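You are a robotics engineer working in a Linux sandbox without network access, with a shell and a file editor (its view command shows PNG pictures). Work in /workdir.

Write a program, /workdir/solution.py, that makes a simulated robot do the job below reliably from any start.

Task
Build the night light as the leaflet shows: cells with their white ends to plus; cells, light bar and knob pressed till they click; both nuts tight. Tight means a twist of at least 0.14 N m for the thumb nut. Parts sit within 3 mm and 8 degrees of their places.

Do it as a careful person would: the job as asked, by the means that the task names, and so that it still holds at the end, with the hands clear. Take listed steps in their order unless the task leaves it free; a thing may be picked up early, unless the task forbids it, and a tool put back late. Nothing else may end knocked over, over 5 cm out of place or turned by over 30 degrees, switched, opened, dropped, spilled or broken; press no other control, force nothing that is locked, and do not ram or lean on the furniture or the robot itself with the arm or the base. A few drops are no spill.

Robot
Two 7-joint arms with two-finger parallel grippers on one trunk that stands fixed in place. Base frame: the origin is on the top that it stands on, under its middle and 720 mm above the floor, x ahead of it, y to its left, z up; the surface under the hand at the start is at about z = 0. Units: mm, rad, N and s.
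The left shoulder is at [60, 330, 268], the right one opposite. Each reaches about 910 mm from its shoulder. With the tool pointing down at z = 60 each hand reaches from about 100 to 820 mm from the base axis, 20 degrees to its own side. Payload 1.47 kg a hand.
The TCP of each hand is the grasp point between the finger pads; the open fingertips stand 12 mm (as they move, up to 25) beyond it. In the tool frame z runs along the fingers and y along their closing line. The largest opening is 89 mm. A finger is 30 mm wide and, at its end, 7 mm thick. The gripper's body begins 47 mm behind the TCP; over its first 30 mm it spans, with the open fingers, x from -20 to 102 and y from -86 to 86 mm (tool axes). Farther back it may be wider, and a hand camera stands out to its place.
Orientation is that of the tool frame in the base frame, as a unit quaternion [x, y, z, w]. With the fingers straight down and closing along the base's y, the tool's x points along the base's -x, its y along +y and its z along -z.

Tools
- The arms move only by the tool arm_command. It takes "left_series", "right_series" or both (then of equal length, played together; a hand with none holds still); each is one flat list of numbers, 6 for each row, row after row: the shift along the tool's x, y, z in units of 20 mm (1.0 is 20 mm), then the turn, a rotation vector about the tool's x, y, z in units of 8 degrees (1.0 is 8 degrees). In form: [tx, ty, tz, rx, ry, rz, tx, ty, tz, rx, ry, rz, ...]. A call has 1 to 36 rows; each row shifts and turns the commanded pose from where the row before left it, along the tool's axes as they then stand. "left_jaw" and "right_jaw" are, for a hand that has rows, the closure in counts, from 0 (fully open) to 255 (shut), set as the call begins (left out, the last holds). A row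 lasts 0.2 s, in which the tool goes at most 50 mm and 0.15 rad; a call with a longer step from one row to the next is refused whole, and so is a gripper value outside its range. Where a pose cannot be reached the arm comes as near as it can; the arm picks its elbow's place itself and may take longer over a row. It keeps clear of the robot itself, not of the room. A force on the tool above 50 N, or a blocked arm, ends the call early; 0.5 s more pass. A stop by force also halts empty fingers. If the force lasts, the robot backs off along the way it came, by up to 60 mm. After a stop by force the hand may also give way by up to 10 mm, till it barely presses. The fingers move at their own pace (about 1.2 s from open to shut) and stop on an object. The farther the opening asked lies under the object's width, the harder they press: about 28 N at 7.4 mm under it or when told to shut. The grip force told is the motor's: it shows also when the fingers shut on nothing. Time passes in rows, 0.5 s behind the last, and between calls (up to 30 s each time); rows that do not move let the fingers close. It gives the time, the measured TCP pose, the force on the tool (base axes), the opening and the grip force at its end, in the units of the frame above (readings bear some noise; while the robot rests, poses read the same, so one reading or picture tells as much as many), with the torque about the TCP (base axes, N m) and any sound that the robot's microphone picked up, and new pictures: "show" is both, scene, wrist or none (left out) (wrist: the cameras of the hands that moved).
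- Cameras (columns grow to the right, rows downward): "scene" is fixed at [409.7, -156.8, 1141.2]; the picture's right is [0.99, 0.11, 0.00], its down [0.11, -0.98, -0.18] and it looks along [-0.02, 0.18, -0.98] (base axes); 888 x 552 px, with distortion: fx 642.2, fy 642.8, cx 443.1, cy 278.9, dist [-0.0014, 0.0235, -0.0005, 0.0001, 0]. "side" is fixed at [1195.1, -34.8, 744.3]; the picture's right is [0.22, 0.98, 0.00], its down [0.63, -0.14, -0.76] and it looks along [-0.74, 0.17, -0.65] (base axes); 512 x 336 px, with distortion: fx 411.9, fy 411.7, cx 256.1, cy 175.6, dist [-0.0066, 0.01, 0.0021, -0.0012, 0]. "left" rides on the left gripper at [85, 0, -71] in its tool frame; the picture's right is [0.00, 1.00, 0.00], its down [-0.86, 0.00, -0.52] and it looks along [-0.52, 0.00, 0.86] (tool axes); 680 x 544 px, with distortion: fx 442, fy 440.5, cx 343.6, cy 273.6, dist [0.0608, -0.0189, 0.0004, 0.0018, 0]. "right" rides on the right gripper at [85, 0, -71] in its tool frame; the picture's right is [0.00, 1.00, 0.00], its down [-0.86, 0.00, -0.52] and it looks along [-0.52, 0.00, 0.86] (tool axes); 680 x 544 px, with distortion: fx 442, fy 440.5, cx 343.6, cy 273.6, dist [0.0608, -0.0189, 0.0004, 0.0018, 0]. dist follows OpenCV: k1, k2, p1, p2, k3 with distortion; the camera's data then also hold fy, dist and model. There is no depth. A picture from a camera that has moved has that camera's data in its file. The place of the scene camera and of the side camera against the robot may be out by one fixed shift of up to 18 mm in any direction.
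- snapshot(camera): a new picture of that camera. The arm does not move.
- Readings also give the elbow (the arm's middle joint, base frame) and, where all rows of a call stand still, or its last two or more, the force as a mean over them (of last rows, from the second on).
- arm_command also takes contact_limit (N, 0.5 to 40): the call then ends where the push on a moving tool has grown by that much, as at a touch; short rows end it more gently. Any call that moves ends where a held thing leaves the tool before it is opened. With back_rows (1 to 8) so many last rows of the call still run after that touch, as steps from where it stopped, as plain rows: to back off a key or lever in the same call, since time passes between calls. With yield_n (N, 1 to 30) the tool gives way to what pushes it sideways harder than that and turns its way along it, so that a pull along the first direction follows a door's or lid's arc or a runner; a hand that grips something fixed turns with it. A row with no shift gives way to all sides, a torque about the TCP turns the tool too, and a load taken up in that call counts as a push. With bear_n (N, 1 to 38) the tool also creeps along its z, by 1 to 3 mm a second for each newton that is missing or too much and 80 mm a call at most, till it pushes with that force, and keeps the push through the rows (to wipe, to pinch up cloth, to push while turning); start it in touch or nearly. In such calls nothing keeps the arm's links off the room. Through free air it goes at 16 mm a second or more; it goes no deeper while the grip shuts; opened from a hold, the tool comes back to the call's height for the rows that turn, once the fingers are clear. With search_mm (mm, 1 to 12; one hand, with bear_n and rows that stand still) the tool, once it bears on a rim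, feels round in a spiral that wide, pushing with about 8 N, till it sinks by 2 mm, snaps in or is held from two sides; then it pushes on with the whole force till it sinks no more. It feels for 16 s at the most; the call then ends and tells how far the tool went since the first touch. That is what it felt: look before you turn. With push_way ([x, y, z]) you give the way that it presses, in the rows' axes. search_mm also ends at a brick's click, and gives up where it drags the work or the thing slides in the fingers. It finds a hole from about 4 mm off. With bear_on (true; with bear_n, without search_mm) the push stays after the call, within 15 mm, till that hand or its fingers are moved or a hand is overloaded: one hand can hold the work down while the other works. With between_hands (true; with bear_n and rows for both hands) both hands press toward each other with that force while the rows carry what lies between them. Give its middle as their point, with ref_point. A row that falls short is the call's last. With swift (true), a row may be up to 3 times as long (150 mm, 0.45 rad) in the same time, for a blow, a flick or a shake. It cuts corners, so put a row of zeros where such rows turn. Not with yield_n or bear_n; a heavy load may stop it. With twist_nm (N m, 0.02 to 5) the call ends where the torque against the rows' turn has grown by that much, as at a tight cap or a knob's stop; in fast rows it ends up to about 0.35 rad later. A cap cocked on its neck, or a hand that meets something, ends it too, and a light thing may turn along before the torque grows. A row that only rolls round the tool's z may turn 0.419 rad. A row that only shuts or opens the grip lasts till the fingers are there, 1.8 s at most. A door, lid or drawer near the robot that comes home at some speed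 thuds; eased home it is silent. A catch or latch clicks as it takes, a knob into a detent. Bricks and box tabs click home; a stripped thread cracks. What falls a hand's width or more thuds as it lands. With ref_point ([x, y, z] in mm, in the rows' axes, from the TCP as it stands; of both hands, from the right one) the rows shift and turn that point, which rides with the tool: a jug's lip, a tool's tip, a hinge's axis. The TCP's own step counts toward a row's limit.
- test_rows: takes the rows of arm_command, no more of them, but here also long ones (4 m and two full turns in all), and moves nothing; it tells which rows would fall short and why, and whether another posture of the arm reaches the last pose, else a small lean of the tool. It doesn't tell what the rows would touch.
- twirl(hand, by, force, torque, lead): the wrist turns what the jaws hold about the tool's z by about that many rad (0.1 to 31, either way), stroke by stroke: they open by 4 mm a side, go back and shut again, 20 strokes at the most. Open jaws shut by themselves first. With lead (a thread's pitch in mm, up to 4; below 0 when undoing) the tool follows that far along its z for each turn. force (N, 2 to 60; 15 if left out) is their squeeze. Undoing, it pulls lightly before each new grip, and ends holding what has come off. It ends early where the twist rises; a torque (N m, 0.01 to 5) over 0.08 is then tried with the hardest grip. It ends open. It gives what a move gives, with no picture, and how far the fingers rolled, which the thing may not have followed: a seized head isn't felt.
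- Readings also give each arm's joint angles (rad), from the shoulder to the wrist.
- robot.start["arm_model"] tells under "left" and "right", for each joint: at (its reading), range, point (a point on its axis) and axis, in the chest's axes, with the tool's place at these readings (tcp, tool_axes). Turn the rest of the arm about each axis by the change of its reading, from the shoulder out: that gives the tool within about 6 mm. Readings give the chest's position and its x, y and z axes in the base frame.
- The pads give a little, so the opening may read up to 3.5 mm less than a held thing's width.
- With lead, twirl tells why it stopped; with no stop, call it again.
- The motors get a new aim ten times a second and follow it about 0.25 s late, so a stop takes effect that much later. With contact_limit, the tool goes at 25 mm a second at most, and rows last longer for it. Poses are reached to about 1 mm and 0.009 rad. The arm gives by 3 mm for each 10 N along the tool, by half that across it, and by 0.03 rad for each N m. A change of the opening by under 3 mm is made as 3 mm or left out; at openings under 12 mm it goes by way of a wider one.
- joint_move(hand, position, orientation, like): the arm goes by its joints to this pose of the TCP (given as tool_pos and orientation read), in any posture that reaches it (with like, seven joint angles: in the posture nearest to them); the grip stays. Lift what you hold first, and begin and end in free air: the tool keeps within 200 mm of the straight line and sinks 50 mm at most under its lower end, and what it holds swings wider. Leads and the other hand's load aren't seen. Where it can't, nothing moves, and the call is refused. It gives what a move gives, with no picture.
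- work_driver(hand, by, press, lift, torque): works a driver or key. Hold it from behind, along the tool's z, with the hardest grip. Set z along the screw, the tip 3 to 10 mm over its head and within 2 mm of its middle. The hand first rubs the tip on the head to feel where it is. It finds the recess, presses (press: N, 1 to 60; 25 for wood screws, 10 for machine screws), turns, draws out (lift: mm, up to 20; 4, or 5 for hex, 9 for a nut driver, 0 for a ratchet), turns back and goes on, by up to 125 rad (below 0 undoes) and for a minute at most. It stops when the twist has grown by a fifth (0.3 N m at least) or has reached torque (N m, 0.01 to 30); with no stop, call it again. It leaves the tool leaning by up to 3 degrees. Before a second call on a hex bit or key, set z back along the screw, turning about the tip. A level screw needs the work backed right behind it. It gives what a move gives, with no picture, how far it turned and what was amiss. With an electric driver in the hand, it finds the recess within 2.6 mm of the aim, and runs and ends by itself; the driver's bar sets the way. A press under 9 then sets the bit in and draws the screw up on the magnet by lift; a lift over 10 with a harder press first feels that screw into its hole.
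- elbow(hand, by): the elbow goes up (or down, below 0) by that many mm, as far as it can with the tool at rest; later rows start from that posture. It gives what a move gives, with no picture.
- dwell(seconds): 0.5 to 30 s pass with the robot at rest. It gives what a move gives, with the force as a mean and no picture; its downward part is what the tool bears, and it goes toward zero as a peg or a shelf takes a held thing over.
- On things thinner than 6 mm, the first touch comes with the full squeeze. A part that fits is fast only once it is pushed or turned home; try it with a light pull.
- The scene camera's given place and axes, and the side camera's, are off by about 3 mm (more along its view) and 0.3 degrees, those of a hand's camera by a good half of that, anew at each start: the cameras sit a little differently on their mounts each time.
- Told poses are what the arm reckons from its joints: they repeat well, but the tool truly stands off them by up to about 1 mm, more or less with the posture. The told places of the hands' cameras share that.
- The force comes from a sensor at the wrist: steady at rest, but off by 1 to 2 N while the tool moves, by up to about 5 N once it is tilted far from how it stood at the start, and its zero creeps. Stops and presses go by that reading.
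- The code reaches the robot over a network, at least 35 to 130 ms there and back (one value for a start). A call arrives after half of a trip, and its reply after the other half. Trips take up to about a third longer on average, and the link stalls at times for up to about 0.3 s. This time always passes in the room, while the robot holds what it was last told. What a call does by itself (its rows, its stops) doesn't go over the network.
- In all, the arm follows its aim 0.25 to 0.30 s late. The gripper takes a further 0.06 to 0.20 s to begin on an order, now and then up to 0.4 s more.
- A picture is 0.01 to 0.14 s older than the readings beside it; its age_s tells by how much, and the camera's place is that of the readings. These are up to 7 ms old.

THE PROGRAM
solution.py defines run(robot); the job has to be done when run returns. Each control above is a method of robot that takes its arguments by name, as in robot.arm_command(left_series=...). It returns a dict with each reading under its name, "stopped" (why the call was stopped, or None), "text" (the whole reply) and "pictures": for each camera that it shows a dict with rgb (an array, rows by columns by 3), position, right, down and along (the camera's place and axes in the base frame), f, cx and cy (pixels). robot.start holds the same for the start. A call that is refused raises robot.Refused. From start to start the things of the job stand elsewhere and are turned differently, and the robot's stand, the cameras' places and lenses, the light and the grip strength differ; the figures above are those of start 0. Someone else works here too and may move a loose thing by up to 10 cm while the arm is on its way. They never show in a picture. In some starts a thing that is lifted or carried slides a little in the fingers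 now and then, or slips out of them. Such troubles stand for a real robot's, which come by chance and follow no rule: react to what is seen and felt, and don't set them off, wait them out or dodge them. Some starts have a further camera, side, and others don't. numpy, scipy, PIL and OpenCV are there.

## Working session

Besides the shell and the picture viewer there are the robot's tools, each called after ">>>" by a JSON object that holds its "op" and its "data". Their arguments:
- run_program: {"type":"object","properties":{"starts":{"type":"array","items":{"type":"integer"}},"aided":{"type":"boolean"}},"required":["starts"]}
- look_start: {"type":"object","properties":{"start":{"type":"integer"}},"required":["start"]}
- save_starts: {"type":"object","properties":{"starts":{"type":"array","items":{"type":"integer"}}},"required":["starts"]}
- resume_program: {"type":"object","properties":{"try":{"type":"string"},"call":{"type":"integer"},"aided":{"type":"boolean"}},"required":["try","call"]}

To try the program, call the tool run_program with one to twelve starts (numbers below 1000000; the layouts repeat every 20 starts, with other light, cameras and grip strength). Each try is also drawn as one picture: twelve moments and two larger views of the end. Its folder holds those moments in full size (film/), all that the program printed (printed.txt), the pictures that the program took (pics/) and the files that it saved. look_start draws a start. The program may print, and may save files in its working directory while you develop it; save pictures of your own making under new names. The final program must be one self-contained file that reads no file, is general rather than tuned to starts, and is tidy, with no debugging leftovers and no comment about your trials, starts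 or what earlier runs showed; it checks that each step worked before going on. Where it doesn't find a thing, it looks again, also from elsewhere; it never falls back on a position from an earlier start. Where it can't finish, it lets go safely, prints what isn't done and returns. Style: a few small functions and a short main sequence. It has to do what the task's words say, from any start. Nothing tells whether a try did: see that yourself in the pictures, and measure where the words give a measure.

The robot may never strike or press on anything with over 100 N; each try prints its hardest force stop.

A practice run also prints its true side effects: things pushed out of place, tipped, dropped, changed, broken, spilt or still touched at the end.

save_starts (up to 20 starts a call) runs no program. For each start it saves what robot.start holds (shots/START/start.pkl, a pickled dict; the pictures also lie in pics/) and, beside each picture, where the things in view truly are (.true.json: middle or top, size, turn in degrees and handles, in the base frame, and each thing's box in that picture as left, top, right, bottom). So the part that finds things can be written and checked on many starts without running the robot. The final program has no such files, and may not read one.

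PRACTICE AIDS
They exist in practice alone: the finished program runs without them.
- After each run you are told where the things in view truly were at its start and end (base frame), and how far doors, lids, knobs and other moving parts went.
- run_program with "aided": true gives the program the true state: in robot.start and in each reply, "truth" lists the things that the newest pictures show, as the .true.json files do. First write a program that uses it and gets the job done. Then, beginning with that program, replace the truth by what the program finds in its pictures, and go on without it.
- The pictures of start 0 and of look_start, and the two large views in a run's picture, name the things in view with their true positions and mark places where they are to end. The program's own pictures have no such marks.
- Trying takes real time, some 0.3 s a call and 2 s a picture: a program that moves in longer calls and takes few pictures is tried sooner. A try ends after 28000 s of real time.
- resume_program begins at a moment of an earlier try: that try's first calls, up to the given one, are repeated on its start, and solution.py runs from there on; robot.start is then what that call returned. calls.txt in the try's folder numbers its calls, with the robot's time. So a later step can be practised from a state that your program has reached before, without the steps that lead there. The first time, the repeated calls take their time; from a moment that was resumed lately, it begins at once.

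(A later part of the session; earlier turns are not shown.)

```bash
cd /workdir; ls; ls src dev runs | head -120; cat src/a_geom.py src/b_things.py
```

```text
dev
mont.py
pics
pr.sh
runs
shots
solution.py
src
start0
truth.py
v
dev:
base3.pkl
bundle.pkl
c1.py
col.pkl
f1.py
fing.pkl
g1.py
g2.py
g3.py
h1.py
h2.py
h3.py
h4.py
kin.py
meas.py
off.py
p1.py
p2.py
pf.py
surv41.pkl
surv42.pkl
surv45.pkl
surv46.pkl
surv48.pkl
surv50.pkl
surv51.pkl
surv54.pkl
surv55.pkl
surv57.pkl
t1.py
t2.py
t3.py
t4.py
t5.py
t6.py
x1.py
x2.py
x3.py
x4.py
x5.py
x6.py
xlib.py
xlib2.py

runs:
003_start6
004_start6
005_start12
006_start6
007_start26
008_start41
008_start42
008_start45
008_start46
008_start48
008_start50
008_start51
008_start54
008_start55
008_start57

src:
a_geom.py
b_things.py
c_vision.py
"""Builds the night light kit: cells, light bar, cover, thumb nuts, knob and the three panels.

Every thing is a set of coloured convex solids. The hand cameras find it by its colours and fit its edges; grasps and
paths are chosen clear of all solids; each part is measured again in the fingers before it is put in its place.
Frames are 4x4 matrices in the robot's base frame; units are mm, rad and N.
"""
from functools import lru_cache
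from itertools import product

import cv2
import numpy as np
from numpy import pi
from numpy.linalg import inv, norm
from scipy.ndimage import binary_dilation, distance_transform_edt
from scipy.spatial import ConvexHull
from scipy.spatial.transform import Rotation


# ---------------------------------------------------------------------------------------------------------- geometry

def pose(place=(0, 0, 0), turn=(0, 0, 0)):
    """The frame at a place, turned by a rotation vector."""
    frame = np.eye(4)
    frame[:3, :3], frame[:3, 3] = cv2.Rodrigues(np.array(turn, float))[0], place
    return frame


def turn_of(frame):
    return Rotation.from_matrix(frame[:3, :3]).as_rotvec()


def apply(frame, points):
    return np.asarray(points, float) @ frame[:3, :3].T + frame[:3, 3]


def moved(frame, shift=(0, 0, 0), turn=(0, 0, 0)):
    """The frame shifted, and turned about its own origin, in the base's axes."""
    return pose(frame[:3, 3] + shift, turn) @ pose(-frame[:3, 3]) @ frame


def raised(frame, height):
    return moved(frame, (0, 0, height))


def downward(place, yaw, tilt=0.0):
    """A tool frame with the fingers down and the camera on the side that yaw points to; tilt raises the camera."""
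    return pose(place, (0, 0, yaw)) @ pose(turn=(pi, 0, 0)) @ pose(turn=(0, tilt, 0))


def grid(*axes):
    return np.stack(np.meshgrid(*axes, indexing="ij"), -1).reshape(-1, len(axes))


def prism(outline, low, high):
    return np.array([(x, y, z) for x, y in outline for z in (low, high)], float)


def block(length, width, low, high, x=0, y=0):
    return prism(grid((-0.5, 0.5), (-0.5, 0.5)) * (length, width) + (x, y), low, high)


def circle(radius, x=0, y=0, sides=20):
    angles = np.arange(sides) * 2 * pi / sides
    return np.column_stack([x + radius * np.cos(angles), y + radius * np.sin(angles)])


def drum(radius, low, high, x=0, y=0, sides=20):
    return prism(circle(radius, x, y, sides), low, high)


def rounded(length, width, radius):
    corners = grid((-1, 1), (-1, 1)) * (length / 2 - radius, width / 2 - radius)
    return np.vstack([circle(radius, x, y, 8) for x, y in corners])


def sheet(outline, back=-2, front=2):
    """A flat upright piece whose outline is given in x and z."""
    return prism(outline, back, front)[:, [0, 2, 1]]


# ------------------------------------------------------------------------------------------------------------ things

class Kind:
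    """A shape made of convex solids, each with the shade that it shows (None where its outline is of no use).

    It is searched for by its slices (shades and planes) at about the height level. rests are the frames in which it may
    lie, seen from an upright one on the same spot; play tells how far its height and its lean may differ from those.
    """

    def __init__(self, name, solids, step, slices=(), level=0, rests=(np.eye(4),), play=(0.01, 1e-4)):
        self.name, self.step, self.slices, self.level, self.rests, self.play = name, step, slices, level, rests, play
        hulls = [ConvexHull(corners) for _, corners in solids]
        faces = [np.unique(hull.equations.round(5), axis=0) for hull in hulls]
        self.planes = np.array([np.resize(planes, (max(map(len, faces)), 4)) for planes in faces])
        self.shades = np.array([str(shade) for shade, _ in solids])
        self.corners = [hull.points[hull.vertices] for hull in hulls]
        edges = [self.edge_points(hull) for hull in hulls]
        self.points, self.along, self.face_a, self.face_b = np.vstack(edges).transpose(1, 0, 2)
        self.point_shades = np.repeat(self.shades, [len(points) for points in edges])
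        self.surface = np.vstack([self.points, *self.corners])
        self.middle = (self.surface.min(0) + self.surface.max(0)) / 2
        self.radius = norm(self.surface - self.middle, axis=1).max()

    def edge_points(self, hull):
        """Points along a solid's edges, each with its edge's direction and the normals of the faces that meet there."""
        rows = []
        for face, side in product(range(len(hull.simplices)), range(3)):
            other = hull.neighbors[face, side]
            normals = hull.equations[[face, other], :3]
            start, end = hull.points[np.delete(hull.simplices[face], side)]
            length = norm(end - start)
            if face < other and normals[0] @ normals[1] < 0.9999 and length > 0.5:
                count = max(1, round(length / self.step))
                rows += [(start + (end - start) * (n + 0.5) / count, (end - start) / length, *normals)
                         for n in range(count)]
        return np.array(rows)

    def outside(self, points):
        """How far each point lies outside each solid (below 0 inside)."""
        return (np.tensordot(points, self.planes[..., :3], (1, 2)) + self.planes[..., 3]).max(-1)

    def crossed(self, eye, points, grown, which=slice(None)):
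        """Whether the line from the eye to each point passes through one of the solids."""
        planes = self.planes[which]
        height = planes[..., :3] @ eye + planes[..., 3] - grown
        rate = np.tensordot(points - eye, planes[..., :3], (1, 2)) + 1e-9
        share = -height / rate
        enters, leaves = np.where(rate < 0, share, 0).max(-1), np.where(rate > 0, share, 1).min(-1)
        return ((enters > 0) & (enters < np.minimum(leaves, 1))).any(-1)


class Thing:
    """A kind at a frame, with the views that it was last measured in."""

    def __init__(self, kind, frame, views=()):
        self.kind, self.frame, self.views = kind, frame, list(views)

    @property
    def middle(self):
        return apply(self.frame, self.kind.middle)

    def local(self, points):
        return (points - self.frame[:3, 3]) @ self.frame[:3, :3]


def tipped(angles, headings, height):
    """Frames leant by the angles toward so many headings, about a point at that height."""
    return [pose((0, 0, height + 3), (0, 0, 2 * pi * n / headings)) @ pose(turn=(0, angle, 0)) @ pose((0, 0, -height))
            for angle in angles for n in range(headings)]


def flat(height):
    return pose((0, 0, height))


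def panel(name, shade, pieces):
    solids = [(shade, sheet(piece)) for piece in [grid((-35, 35), (0, 8)), *pieces]]
    return Kind(name, solids, 3, [(shade, pose((0, 0, 40), (pi / 2, 0, 0)))], BOARD_TOP, play=(0.3, 0.02))


def peak(x, half, foot, top):
    return [(x - half, foot), (x + half, foot), (x, top)]


BOTH_WAYS = [np.eye(4), pose(turn=(0, 0, pi))]
ON_SIDE = [2, 0, 1]
BOARD_TOP = 10
STAND_PLACES = [(205, -90), (205, -5), (205, 80)]

BOARD = Kind("board", [
    ("grey", block(600, 320, 0, BOARD_TOP)),
    ("white", block(130, 18, 10, 10.05, 0, -145)),
    *[("wood", block(7, 22, 10, 27, x, -20)) for x in (-262, -228, -180, -146)],
    *[("wood", block(8, 40, 10, 20, x, -100)) for x in (-250, -160)],
    *[(None, drum(4, 10, 22, x, 50, 8)) for x in (-245, -180)],
    *[("wood", block(60, 5, 10, 22, x, y + side)) for x, y in STAND_PLACES for side in (-4.8, 4.8)],
], 8, [("grey", flat(10))], 0, BOTH_WAYS)

LEAFLET = Kind("leaflet", [
    ("grey", prism([(-96, 0), (96, 0), (53, 267)], -210, 210)[:, ON_SIDE]),
], 10, [("grey", pose((0, -21.5, 133.5), (np.arctan2(267, 149), 0, 0)))])

BASE = Kind("base", [
    ("wood", prism(rounded(190, 94, 4), 0, 10)),
    ("dark", block(116, 12, 10, 14, 0, 18)),
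    *[("dark", block(14, 16, 10, 30, x, 18)) for x in (-64, 64)],
    (None, block(6, 12, 10, 28, 0, 18)),
    *[(None, block(6, 20, 10, 25, x, 18)) for x in (-46.5, -12.5, 12.5, 46.5)],
    *[(None, drum(2.5, 10, 58, x, 18, 8)) for x in (-84, 84)],
    ("white", drum(7, 10, 13, 0, -30)),
    (None, drum(3, 13, 22, 0, -30, 8)),
    *[("white", block(8.7, 1.9, 10.3, 10.4, x, 1)) for x in (-46.5, -12.5, 12.5, 46.5)],
    *[("white", block(1.9, 8.7, 10.3, 10.4, x, 1)) for x in (-12.5, 46.5)],
], 3, [("wood", flat(10)), ("dark", flat(14))], BOARD_TOP, BOTH_WAYS)

COVER = Kind("cover", [
    ("wood", np.vstack([prism(rounded(190, 58, 3), 0, 34), prism(rounded(190, 52, 3), 34, 38)])),
    *[("dark", block(70.6, 4.3, 37.95, 38.05, 0, y)) for y in (-15, 0, 15)],
    *[("dark", drum(3.15, 37.95, 38.05, x, 0, 12)) for x in (-84, 84)],
], 3, [("wood", flat(38)), ("dark", flat(38))], BOARD_TOP, play=(0.3, 0.01))

BAR = Kind("light bar", [
    ("white", block(140, 36, 7, 13)),
    *[(None, block(4, 4, 0, 7, x)) for x in (-64, 64)],
    *[("yellow", block(5.2, 5.2, 13, 14.2, x, y)) for x, y in grid(np.arange(-36, 37, 12), (-13, 0, 13))],
], 3, [("white", flat(13))], 10, [np.eye(4), *tipped([0.3], 4, 10)], (8, 0.3))

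CELL = Kind("cell", [
    ("green", drum(6.9, -24.5, 12.2, 0, 6.9, 16)[:, ON_SIDE]),
    ("white", drum(6.9, 12.2, 24.5, 0, 6.9, 16)[:, ON_SIDE]),
], 2, [("green", flat(7)), ("white", flat(7))], 6, [np.eye(4), *tipped([0.25], 2, 7)], (8, 0.3))

KNOB = Kind("knob", [
    ("dark", np.vstack([drum(10.5, 0, 15), drum(9.5, 15, 15.8)])),
    ("black", drum(3.3, -0.05, 0.05, sides=12)),
], 2, [("dark", flat(8))], 8, [np.eye(4), *tipped([0.6], 4, 8), *tipped([pi / 2], 8, 8)], (5, 0.25))

NUT = Kind("thumb nut", [
    ("yellow", drum(10.8, 6, 14)),
    (None, drum(7, 0, 6, sides=10)),
    ("dark", drum(2.9, 13.95, 14.05, sides=12)),
], 2, [("yellow", flat(13))], 20, [pose((0, 0, 12)), np.eye(4)], (3, 0.02))

PANELS = [
    panel("forest panel", "green", [grid((-50, 50), (8, 27)), *[peak(x, 11, 27, top) for x, top in (
        (-35, 50), (-13.5, 56), (13.5, 56), (35, 50))]]),
    panel("mountain panel", "blue", [grid((-50, 50), (8, 43)), peak(0, 26, 43, 83), *[
        [(50 * side, 43), (30.5 * side, 65), (8 * side, 43)] for side in (-1, 1)]]),
    panel("sun panel", "yellow", [np.vstack([grid((-50, 50), (8,)), circle(50, 0, 66, 48)])]),
]

TABLE = Kind("table", [(None, block(4000, 4000, -100, 0))], 4000)
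STAND = Kind("robot", [(None, drum(68, 0, top, x, y, 12)) for x, y, top in ((60, -330, 200), (60, 330, 200), (0, 0, 400))], 20)


def tip_reach(gap):
    """How far the fingertips stand beyond the TCP at this opening."""
    return np.sqrt(55 ** 2 - ((gap - 17.5) / 2) ** 2) - 29.7


def mirrored(solids):
    return [(shade, corners * (1, side, 1)) for shade, corners in solids for side in (-1, 1)]


OPEN = 88.9
OPEN_FINGERS = Kind("fingers", mirrored([
    ("dark", sheet(rounded(29.5, 34, 2.9) + (0, -5.5), 44.45, 46.4)),
    ("dark", sheet(rounded(31.2, 44, 2.9) + (0, -9.5), 46.15, 51.55)),
    ("dark", block(15.8, 6, -48, 1.2, 0, 55.25)),
]), 1.5)


@lru_cache(None)
def hand_kind(gap):
    """The gripper and its camera at this opening, in the tool frame."""
    tip, half = tip_reach(gap), gap / 2
    finger = np.vstack([sheet(rounded(31, 39, 3) + (0, tip - 19.3), half, half + 7),
                        block(16, 14, tip - 11, tip - 11, 0, half + 7), block(20, 20, tip - 62, tip - 55, 0, half + 22)])
    knuckles = block(32, half + 42, -90, tip - 58, 0, half / 2 + 21)
    body = [block(58, 100, -160, -47, 8.5), block(72, 36, -105, -53, 66), block(40, 80, -125, -83, -38),
            drum(50, -260, -160, sides=12)]
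    return Kind("hand", mirrored([("dark", finger), (None, knuckles)]) + [(None, corners) for corners in body], 3)
```

```bash
cd /workdir; cat src/c_vision.py; cat dev/off.py dev/t1.py
```

```text
# ------------------------------------------------------------------------------------------------------------ vision

WORK_AREA = (50, 760), (-450, 450)
SHADES = {  # each is higher on a thing of that colour than around it
    "white": lambda r, g, b: np.minimum(np.minimum(r, g), b),
    "dark": lambda r, g, b: -(r + g + b) / 3,
    "black": lambda r, g, b: -(r + g + b),
    "grey": lambda r, g, b: b - r,
    "blue": lambda r, g, b: b - r,
    "wood": lambda r, g, b: r - (g + b) / 2,
    "green": lambda r, g, b: g - r,
    "yellow": lambda r, g, b: 0.6 * (r + g - b),
}


class View:
    """A picture of a hand's camera, with the camera's frame and the hand that shows in it."""

    def __init__(self, picture, frame, hand):
        self.rgb, self.frame, self.hand, self.shades = picture["rgb"], frame, hand, {}
        self.eye, self.focus = frame[:3, 3], picture["f"]
        self.lens = np.array([[picture["f"], 0, picture["cx"]], [0, picture["fy"], picture["cy"]], [0, 0, 1]])
        self.distortion = np.array(picture["dist"], float)

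    def move(self, correction):
        self.frame, self.hand = correction @ self.frame, [Thing(part.kind, correction @ part.frame) for part in self.hand]
        self.eye = self.frame[:3, 3]

    def shade(self, name):
        """The picture in one shade, freed of distortion."""
        if name not in self.shades:
            image = cv2.GaussianBlur(SHADES[name](*cv2.split(self.rgb.astype(np.float32))), (0, 0), 0.6)
            maps = cv2.initUndistortRectifyMap(self.lens, self.distortion, None, self.lens, image.shape[::-1], 5)
            self.shades[name] = cv2.remap(image, *maps, cv2.INTER_CUBIC, borderValue=np.nan)
        return self.shades[name]

    def project(self, points):
        """The pixels of points, and their depths."""
        scaled = (points - self.eye) @ self.frame[:3, :3] @ self.lens.T
        return scaled[..., :2] / np.maximum(scaled[..., 2:], 1), scaled[..., 2]

    def shows(self, points, border=0):
        pixels, depths = self.project(points)
        return (depths > 20) & ((pixels > border) & (pixels < np.array(self.rgb.shape[1::-1]) - border)).all(-1)


def sample(image, pixels):
    return cv2.remap(image, pixels.astype(np.float32), None, cv2.INTER_LINEAR, borderValue=np.nan)


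def in_line(view, thing, other):
    """Whether the other thing may cover this one in the view, or show right behind it."""
    rays = np.array([thing.middle, other.middle]) - view.eye
    ranges = norm(rays, axis=1)
    widths = np.arcsin(np.minimum(np.array([thing.kind.radius, other.kind.radius]) / ranges, 1))
    return widths[1] > 1.5 or np.arccos(np.clip(rays[0] @ rays[1] / ranges.prod(), -1, 1)) < widths.sum()


def outline(view, thing, others):
    """The thing's edge points that stand out in the view, with the outward normal across the line of sight at each."""
    kind, eye = thing.kind, thing.local(view.eye)
    rays = kind.points - eye
    on_rim = ((kind.face_a * rays).sum(1) > 0) != ((kind.face_b * rays).sum(1) > 0)
    index = np.flatnonzero(on_rim & (kind.point_shades != "None") & view.shows(apply(thing.frame, kind.points), 12))
    rays = rays[index] / norm(rays[index], axis=1)[:, None]
    normals = np.cross(rays, kind.along[index])
    lengthwise = norm(normals, axis=1)
    normals *= (np.sign((normals * (kind.face_a + kind.face_b)[index]).sum(1)) / (lengthwise + 1e-9))[:, None]
    points, rays, normals = apply(thing.frame, kind.points[index]), *(np.array([rays, normals]) @ thing.frame[:3, :3].T)
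    clear, shades = lengthwise > 0.3, kind.point_shades[index]
    for other in [thing, *(other for other in others if in_line(view, thing, other))]:
        eye, grown = other.local(view.eye), 1 if other in view.hand else -0.3
        clear &= ~other.kind.crossed(eye, other.local(points - 2 * rays), grown)
        for shade in set(shades) & set(other.kind.shades):
            chosen = shades == shade
            behind = other.local((points + 1.2 * normals + 150 * rays)[chosen])
            clear[chosen] &= ~other.kind.crossed(eye, behind, 0, other.kind.shades == shade)
    return index[clear], points[clear], normals[clear]


def find_edges(view, thing, others, reach):
    """For each outline point, the plane through the eye and the nearest edge of its shade, within reach mm.

    Rows hold the point in the thing's frame, the plane, the edge's strength (0 to 1) and the size of a pixel there.
    """
    index, points, normals = outline(view, thing, others)
    if not len(index):
        return np.zeros((0, 9))
    pixels, depths = view.project(points)
    across = (normals @ view.frame[:3, :3])[:, :2]
    across /= norm(across, axis=1)[:, None]
    span = max(2.0, reach * view.focus / np.median(depths))
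    offsets = np.arange(-np.ceil(span) - 1.5, np.ceil(span) + 1.6, 0.5)
    profiles, shades = np.zeros((len(index), len(offsets))), thing.kind.point_shades[index]
    for shade in set(shades):
        chosen = shades == shade
        profiles[chosen] = sample(view.shade(shade), pixels[chosen, None] + offsets[:, None] * across[chosen, None])
    falls, offsets = np.nan_to_num(profiles[:, :-4] - profiles[:, 4:]), offsets[2:-2]
    best = 1 + (falls * np.exp(-0.5 * (offsets / span) ** 2))[:, 1:-1].argmax(1)
    before, fall, after = np.take_along_axis(falls, best[:, None] + (-1, 0, 1), 1).T
    offset = offsets[best] + 0.5 * np.clip((before - after) / np.minimum(2 * (before - 2 * fall + after), -1e-6), -1, 1)
    strength = np.clip((fall - 3) / 12, 0, 1) * (fall >= np.maximum(before, after) - 0.5)
    lines = np.column_stack([across, -(across * pixels).sum(1) - offset]) @ view.lens @ view.frame[:3, :3].T
    lines /= norm(lines, axis=1)[:, None]
    return np.column_stack([thing.kind.points[index], lines, -lines @ view.eye, strength, depths / view.focus])


def stiffness(shifts, turns, frame=np.eye(4)):
    """The weight of a belief about a frame, from how far it may be off along and about the axes of a frame."""
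    axes = np.kron(np.eye(2), frame[:3, :3])
    return axes @ np.diag(1 / np.square([*shifts, *turns])) @ axes.T


def fit(kind, guess, belief, views, others, reaches=(3, 1.5, 0.8)):
    """The frame near the guess at which the kind's outline lies on edges, and the share of the outline that does."""
    frame = guess
    for reach in reaches:
        edges = np.vstack([find_edges(view, Thing(kind, frame), [*others, *view.hand], reach) for view in views])
        normals, strength, noise = edges[:, 3:6], edges[:, 7], np.hypot(0.6 * edges[:, 8], 0.2)
        for _ in range(4):
            points = apply(frame, edges[:, :3])
            misses = (points * normals).sum(1) + edges[:, 6]
            weights = strength / (1 + (misses / np.maximum(reach / 2, noise)) ** 2) ** 2 / (3 * noise) ** 2
            rates = np.hstack([normals, np.cross(points - frame[:3, 3], normals)])
            drift = np.r_[(frame - guess)[:3, 3], turn_of(frame @ inv(guess))]
            step = np.linalg.solve(belief + rates.T * weights @ rates, -belief @ drift - rates.T @ (weights * misses))
            frame = moved(frame, step[:3], step[3:])
    return frame, (strength * np.exp(-0.25 * (misses / noise) ** 2)).sum() / (len(edges) + 5)


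def mask_of(view, kind, others):
    """An image that is NaN where the view shows the robot, or a known thing that could be taken for the kind."""
    mask = np.zeros(view.rgb.shape[:2], np.float32)
    for other in [*others, *view.hand]:
        for shade, corners in zip(other.kind.shades, other.kind.corners):
            pixels, depths = view.project(apply(other.frame, corners))
            if depths.min() > 5 and (shade == kind.slices[0][0] or other.kind.name in ("hand", "leaflet", "robot")):
                hull = cv2.convexHull(np.int32(pixels))
                cv2.polylines(cv2.fillConvexPoly(mask, hull, np.nan), [hull], True, np.nan, 5)
    return mask


def contrast_pairs(kind, shade, plane):
    """Pairs of points in a plane through the kind, one just inside and one just outside its solids of that shade."""
    span = np.arange(-1.6 * kind.radius - 10, 1.6 * kind.radius + 10, kind.step)
    points = apply(plane, grid(span, span, [0]))
    inside = (kind.outside(points)[:, kind.shades == shade].min(1) < 0.1).reshape(len(span), -1)
    depths, nearest = distance_transform_edt(binary_dilation(inside), return_indices=True)
    points, chosen = points.reshape(len(span), -1, 3), inside & (depths < 4.5)
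    return np.random.default_rng(0).permutation(np.stack([points[chosen], points[tuple(nearest)][chosen]], 1))[:60]


def likely_places(kind, views, others, count):
    """The upright frames at which the kind's outline shows the most contrast, the best first."""
    step, masks = kind.step, [mask_of(view, kind, others) for view in views]
    border = int(1.6 * kind.radius / step) + 8
    xs, ys = (np.arange(low - border * step, high + border * step, step) for low, high in WORK_AREA)

    @lru_cache(None)
    def layer(shade, height):
        places = grid(xs, ys, [height]).reshape(len(xs), len(ys), 3)
        seen = np.array([sample(view.shade(shade) + mask, view.project(places)[0]) for view, mask in zip(views, masks)])
        return cv2.divide(np.nansum(seen, 0), np.isfinite(seen).sum(0, np.float32))

    def shifted(shade, point):
        row, column, level = np.round(point / (step, step, 2 * step)).astype(int) + (border, border, 0)
        return layer(shade, 2 * step * level)[row:row + len(xs) - 2 * border, column:column + len(ys) - 2 * border]

    yaws = np.linspace(0, 2 * pi, 1 if kind in (KNOB, NUT) else 48, endpoint=False)
    scores = np.zeros((len(yaws), len(xs) - 2 * border, len(ys) - 2 * border), np.float32)
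    for shade, plane in kind.slices:
        pairs = contrast_pairs(kind, shade, plane)
        for score, yaw in zip(scores, yaws):
            for inner, outer in apply(pose((0, 0, kind.level), (0, 0, yaw)), pairs):
                score += cv2.patchNaNs(shifted(shade, inner) - shifted(shade, outer), 0).clip(-40, 40) / len(pairs)
    best, found = scores.max(0), []
    for _ in range(count):
        row, column = np.unravel_index(best.argmax(), best.shape)
        found.append(pose((xs[row + border], ys[column + border], 0), (0, 0, yaws[scores[:, row, column].argmax()])))
        cv2.circle(best, (int(column), int(row)), 4, -99, -1)
    return found


def settle(kind, guesses, views, others, reaches):
    """The best fit from these guesses, as a thing, and its support. The first guess is trusted a little more."""
    belief = stiffness((20, 20, kind.play[0]), (kind.play[1], kind.play[1], 0.3))
    fits = [fit(kind, guess, belief, views, others, reaches) for guess in guesses]
    frame, support = fits[np.argmax([support + 0.03 * (n == 0) for n, (_, support) in enumerate(fits)])]
    return Thing(kind, frame, views), support


def search(kind, views, others):
    """The thing of this kind that the views show best, and its support."""
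    found, boards = [], [other for other in others if other.kind is BOARD]
    for place in likely_places(kind, views, others, 5):
        on_board = any(BOARD.outside(board.local(place[None, :3, 3]))[0, 0] < 1 for board in boards)
        guesses = [raised(place, BOARD_TOP * on_board) @ rest for rest in kind.rests]
        found.append(settle(kind, guesses, views, others, (2 * kind.step, kind.step, 2, 1)))
    return max(found, key=lambda pair: pair[1])


def align(views, board, others):
    """Shifts each view so that all agree on where the board is."""
    belief = stiffness((3, 3, 0.01), (1e-4, 1e-4, 0.003))
    seen = [fit(BOARD, board.frame, belief, [view], others, (8, 5, 3, 2))[0] for view in views]
    board.frame = moved(board.frame, np.mean([frame - board.frame for frame in seen], 0)[:3, 3])
    for view, frame in zip(views, seen):
        view.move(board.frame @ inv(frame))
"""offline helpers: load the program's pieces and the saved pictures"""
import sys,json,glob,re,time,os
sys.path.insert(0,'/workdir')
exec(compile(''.join(open(f).read() for f in sorted(glob.glob('/workdir/src/*.py'))),'all','exec'),globals())
from mont import mont
CAM=np.eye(4); s_=0.517; c_=np.sqrt(1-s_**2)
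CAM[:3,:3]=np.column_stack([(0,1,0),(-c_,0,-s_),(-s_,0,c_)]); CAM[:3,3]=(85,0,-70.5)
def rundir(r): return glob.glob(f'/workdir/runs/{r:03d}_*')[0] if isinstance(r,int) else '/workdir/runs/'+r
def pic(r,name):
    d=rundir(r); j=json.load(open(f'{d}/pics/{name}.json')); j['rgb']=cv2.imread(f'{d}/pics/{name}.png')[:,:,::-1].copy(); return j
def mkview(r,name,gap=89,shift=(0,0,0)):
    j=pic(r,name); F=np.eye(4); F[:3,:3]=Rotation.from_matrix(np.column_stack([j['right'],j['down'],j['along']])).as_matrix(); F[:3,3]=j['position']
    tool=F@inv(CAM); v=View(j,moved(F,tool[:3,:3]@shift),[Thing(hand_kind(gap),tool)]); v.name=name; v.tool=tool; return v
def shots(s):
    tags=[l.split('[')[0][5:].strip() for l in open(f'/workdir/runs/008_start{s}/printed.txt') if l.startswith('SHOT')]
    p=sorted(f.split('/')[-1][:-4] for f in glob.glob(f'/workdir/runs/008_start{s}/pics/*.png') if not f.split('/')[-1].startswith('000'))
    return list(zip(tags,p))
def truths(s):
    out={}
    for f in glob.glob(f'/workdir/shots/{s%20}/pics/*.true.json')+glob.glob(f'/workdir/shots/{s%20+20}/pics/*.true.json'):
        for t in json.load(open(f))['things']: out[(t['name'],tuple(t['centre']))]=t
    return list(out.values())
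def draw(v,things,sc=1.5,gain=1.0,only=None):
    im=cv2.undistort(v.rgb[:,:,::-1],v.lens,v.distortion); im=cv2.convertScaleAbs(cv2.resize(im,None,fx=sc,fy=sc,interpolation=cv2.INTER_CUBIC),alpha=gain)
    for t in (only or things):
        i,p,n=outline(v,t,[o for o in list(things)+list(v.hand) if o is not t])
        for q in (v.project(p)[0]+.5)*sc-.5: cv2.circle(im,(int(round(q[0]*8)),int(round(q[1]*8))),6,(255,0,255),-1,cv2.LINE_AA,3)
    return im
def yaw_of(F): return np.degrees(np.arctan2(F[1,0],F[0,0]))
def tilt_of(F): return np.degrees(np.arccos(np.clip(F[2,2],-1,1)))
STARTS=(41,42,45,46,48,50,51,54,55,57)
def calib(r,names):
    vs=[View(pic(r,n),CAM.copy(),[]) for n in names]
    F,s=fit(OPEN_FINGERS,np.eye(4),stiffness((3,3,3),(1e-5,)*3),vs,[],(5,4,3,2,1,.6))
    return -F[:3,3],s
def load(s):
    r=f'008_start{s}'; sh=shots(s); cal={c:calib(r,[p for t,p in sh[:6] if c in p]) for c in ('left','right')}
    return [(t,mkview(r,p,shift=cal[p[4:]][0])) for t,p in sh],cal
from off import *
import pickle
NAMES={'board':'board','leaflet':'leaflet','base':'light base','cover':'cover','light bar':'bar','cell':'cell','knob':'knob','thumb nut':'nut'}
def survey(s,quiet=False):
    al,cal=load(s); views=[al[i][1] for i in (0,1,3,4)]; T=truths(s)
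    things=[Thing(STAND,np.eye(4))]; out=[]
    for kind in (BOARD,LEAFLET,BASE,COVER,*PANELS,BAR,NUT,NUT,CELL,CELL,KNOB):
        th,sc=search(kind,views,things)
        if kind is BOARD: align(views,th,things)
        things.append(th); F=th.frame
        c=[t for t in T if NAMES.get(kind.name,kind.name) in t['name']]
        t=min(c,key=lambda t:norm(t['centre']-th.middle)) if c else None
        out.append(f'{kind.name[:5]} {sc:.2f}'+(f" ({' '.join(f'{x:.0f}' for x in th.middle-t['centre'])})" if t else '')+(f" t{tilt_of(F):.0f}/{t['tilt']}" if kind in (BAR,KNOB) else ''))
    print(s,' | '.join(out),flush=True)
    return al,views,things
if __name__=='__main__':
  for s in map(int,sys.argv[1:]):
    al,views,things=survey(s)
    pickle.dump([(t.kind.name,t.frame) for t in things],open(f'/workdir/dev/surv{s}.pkl','wb'))
    mont([draw(v,things[1:],1.35) for v in views],cols=2)
```

```bash
cd /workdir; cat dev/xlib2.py dev/kin.py dev/x6.py
```

```text
import numpy as np, cv2, pickle, time
from scipy.spatial.transform import Rotation as Rot
inv=np.linalg.inv
def pose(p=(0,0,0), r=(0,0,0)):
    T=np.eye(4); T[:3,:3]=Rot.from_rotvec(np.array(r,float)).as_matrix(); T[:3,3]=p; return T
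def down(p,phi,tilt=0.0): return pose(p,[0,0,phi])@pose(r=[np.pi,0,0])@pose(r=[0,tilt,0])
def up(T,h): return pose([0,0,h])@T
def tip(gap): return -29.7+np.sqrt(55**2-((gap-17.5)/2)**2)
def extra(r):
    return ' | '.join(l for l in r['text'].split('\n') if not l.startswith(('left_','right_','chest','clock','left joints','right joints')))[:600]
class Arm:
    def __init__(s,robot,side):
        s.robot=robot; s.side=side; s.take(robot.start); s.aim=s.T.copy()
        s.sh=np.array([60,330 if side=='left' else -330,268.])
    def take(s,r):
        s.r=r; s.T=pose(r[s.side+'_tool_pos'],Rot.from_quat(r[s.side+'_orientation']).as_rotvec())
        s.q=np.array(r[s.side+'_joint angles']); s.gap=r[s.side+'_finger_gap']; s.F=np.array(r[s.side+'_ft_force'])
    def log(s,tag):
        r=s.r; print(f"{r['clock']:6.1f}",s.side[0],tag,s.T[:3,3].round(1),'gap',s.gap,'gf',r[s.side+'_grasp_force'],'F',s.F,'M',r[s.side+'_moment'],extra(r))
    def rows(s,G,step=45,ang=0.14):
        A=s.aim; az=lambda M:np.arctan2(M[1,1],M[0,1]); bear=lambda M:np.arctan2(*(M[:3,3]-s.sh)[1::-1])
        d=(az(G)-az(A)+np.pi)%(2*np.pi)-np.pi; sg=1 if s.side=='left' else -1
        q7=s.q[6]+sg*(d-bear(G)+bear(A))
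        if abs(q7)>3.2: d-=sg*np.sign(q7)*2*np.pi
        rest=Rot.from_matrix((pose(r=[0,0,d])@A)[:3,:3].T@G[:3,:3]).as_rotvec()
        n=int(max(1,np.ceil(np.linalg.norm(G[:3,3]-A[:3,3])/step),np.ceil(np.hypot(d,np.linalg.norm(rest))/ang)))
        out=[]; P=A
        for i in range(1,n+1):
            t=i/n; N=pose(r=[0,0,d*t])@A@pose(r=rest*t); N[:3,3]=A[:3,3]+(G-A)[:3,3]*t; D=inv(P)@N; P=N
            out.append(list(D[:3,3]/20)+list(Rot.from_matrix(D[:3,:3]).as_rotvec()/np.radians(8)))
        return out
    def send(s,rows,gap=None,**k):
        a={s.side+'_series':[float(x) for r in rows for x in r]}
        if gap is not None: a[s.side+'_jaw']=int(np.clip(round(255*(1-gap/88.9)),0,255))
        r=s.robot.arm_command(**a,**k); s.take(r); return r
    def go(s,G,gap=None,step=45,show=None,hold=1,**k):
        rows=s.rows(G,step)+[[0]*6]*hold
        while rows:
            kk=dict(k)
            if show and len(rows)<=36: kk['show']=show
            r=s.send(rows[:36],gap,**kk); rows=rows[36:]
            if r['stopped']: break
        s.aim=s.T.copy() if r['stopped'] else G.copy()
        s.log(f'go err {(s.T-G)[:3,3].round(1)}')
        return r
    def exact(s,G,show=None):
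        for i in range(4):
            s.go(G)
            if np.linalg.norm((s.T-G)[:2,3])<0.4: break
            s.aim[:3,3]+=0.7*(s.T-s.aim)[:3,3]
        if show: s.robot.snapshot(camera=s.side)
    def grip(s,gap,**k):
        r=s.send([[0]*6],gap,**k); s.log('grip'); return r
    def bear(s,n,rows=5,**k):
        r=s.send([[0]*6]*rows,bear_n=n,**k); s.aim=s.T.copy(); s.log(f'bear {n}'); return r
    def pick(s,G,opening,H=110):
        s.go(up(s.aim,max(0,H+G[2,3]-s.aim[2,3]))); s.go(up(G,H),opening); s.exact(up(G,25),show=True); s.go(G,step=8); s.grip(0); s.go(up(G,30),step=8); s.go(up(G,H),show='wrist')
    def give(s):
        m=s.robot.start['arm_model'][s.side]; T=np.eye(4); pts=[];ax=[]
        for a,p,d in zip(np.array(m['axis']),np.array(m['point']),s.q-m['at']):
            pts.append(T[:3,:3]@p+T[:3,3]); ax.append(T[:3,:3]@a)
            T=T@pose(p)@pose(r=a*d)@pose(-p)
        J=np.cross(ax,T[:3,:3]@m['tcp']+T[:3,3]-np.array(pts)).T
        return J@np.diag(1e-3/np.array([1500,1500,1000,1000,1000,800,800]))@J.T+np.diag([.15,.15,.3])
    def push(s,n,**k):
        d=-s.give()@(np.array([0,0,n])-s.F); return s.go(pose(d)@s.aim,step=1.5,hold=2,**k)
    def press(s,top=36):
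        for n in range(4,top+1,4):
            r=s.push(n)
            if 'heard' in r['text']: break
        s.push(0)
    def rebase(s,h=30,gap=None):
        s.go(up(s.aim,h),gap,hold=2); s.aim=s.T.copy()
def tr(A,name): print([(t['name'],t['centre'],t['yaw'],t['tilt'],t['foot_top_z']) for t in A.r['truth'] if name in t['name'] or 'base' in t['name']])
import numpy as np,pickle
from scipy.spatial.transform import Rotation as Rot
def chain(m,q):
    T=np.eye(4); pts=[];ax=[]
    for a,p,d in zip(np.array(m['axis']),np.array(m['point']),np.array(q)-m['at']):
        pts.append(T[:3,:3]@p+T[:3,3]); ax.append(T[:3,:3]@a)
        S=np.eye(4); S[:3,:3]=Rot.from_rotvec(a*d).as_matrix(); S[:3,3]=p-S[:3,:3]@p; T=T@S
    return np.array(pts),np.array(ax),T[:3,:3]@m['tcp']+T[:3,3]
if __name__=='__main__':
    m=pickle.load(open('/workdir/shots/12/start.pkl','rb'))['arm_model']['right']
    pts,ax,tcp=chain(m,[1.203, 0.731, -0.572, 1.642, 0.461, 0.908, -1.101]); print(tcp+[0,0,268])
    J=np.cross(ax,tcp-pts).T; K=np.array([1500,1500,1000,1000,1000,800,800])*1e3
    C=J@np.diag(1/K)@J.T; print(C.round(3)); print(C@[-12.1,-8.7,35.6],'seen 2.0 2.7 21.6')
def things(A):
    return A.r.get('truth',[])
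def run(robot):
    R=Arm(robot,'right'); L=Arm(robot,'left'); pi=np.pi
    known={}
    def note(r):
        for t in r.get('truth',[]):
            known[(t['name'],tuple(np.round(np.array(t['centre'])/15)))]=t
    note(robot.start)
    def bearing(A,p): return np.arctan2(p[1]-A.sh[1],p[0]-A.sh[0])
    def park(A):
        A.go(up(A.aim,max(0,380-A.aim[2,3])),hold=0); p=[270,np.sign(A.sh[1])*470,380]; A.go(down(p,bearing(A,p)),hold=0)
    def shot(A,G,tag):
        r=A.go(G,show='wrist'); note(r); print('SHOT',tag,A.side,r[A.side+'_elbow'],A.q)
    for A in (R,L): A.go(up(A.aim,max(0,380-A.aim[2,3])),hold=0)
    park(R); park(L)
    for A,s in ((R,-1),(L,1)):
        for x,y,z in ((230,130,430),(520,150,380),(500,0,380)):
            p=[x,s*y,z]; shot(A,down(p,0,0.54),'survey')
        park(A)
    T=list(known.values()); leaf=[t for t in T if 'leaflet' in t['name']]
    board=[t for t in T if 'board' in t['name']][0]; by=np.radians(board['yaw'])
    def near_leaf(p,m):
        if not leaf: return p[1]>40 and p[0]>450
        a=np.radians(leaf[0]['yaw']); d=np.array(p[:2])-leaf[0]['centre'][:2]
        u=d[0]*np.cos(a)+d[1]*np.sin(a); v=-d[0]*np.sin(a)+d[1]*np.cos(a)
        return np.hypot(max(abs(u)-210,0),max(abs(v)-96,0))<m
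    for A in (R,L):
        used=False
        for t in T:
            n=t['name']; p=np.array(t['centre'])
            if any(w in n for w in ('leaflet','board')): continue
            far=np.hypot(*(p-R.sh)[:2])>660 or 'panel' in n
            if far!=(A is L) or near_leaf(p,45) or np.hypot(*(p-A.sh)[:2])<230 or np.hypot(*p[:2])<170: continue
            b=bearing(A,p); top=t['foot_top_z'][1]; used=True
            close=near_leaf(p,120)
            phi=by-pi/2 if close or 'panel' in n else b
            if abs((phi-b+pi)%(2*pi)-pi)>2.4: continue
            A.go(up(A.aim,max(0,(300 if close or near_leaf(A.aim[:3,3],120) else 200)-A.aim[2,3])),hold=0)
            A.go(down([p[0],p[1],max(A.aim[2,3],top+170)],phi),hold=0)
            shot(A,down([p[0],p[1],top+170],phi),'hover '+n)
            if not close and 'panel' not in n:
                a=np.radians(t['yaw']); a=b+(a-b+pi/2)%pi-pi/2
                shot(A,down([p[0],p[1],max(top,58 if 'knob' in n else 0)+55],a),'close '+n)
            if 'knob' in n and t['tilt']>60 and not close:
                for k in (-2,-1,0,1,2):
                    shot(A,down([p[0],p[1],top+55],b+k*1.1),'round '+n)
        if used: park(A)
```

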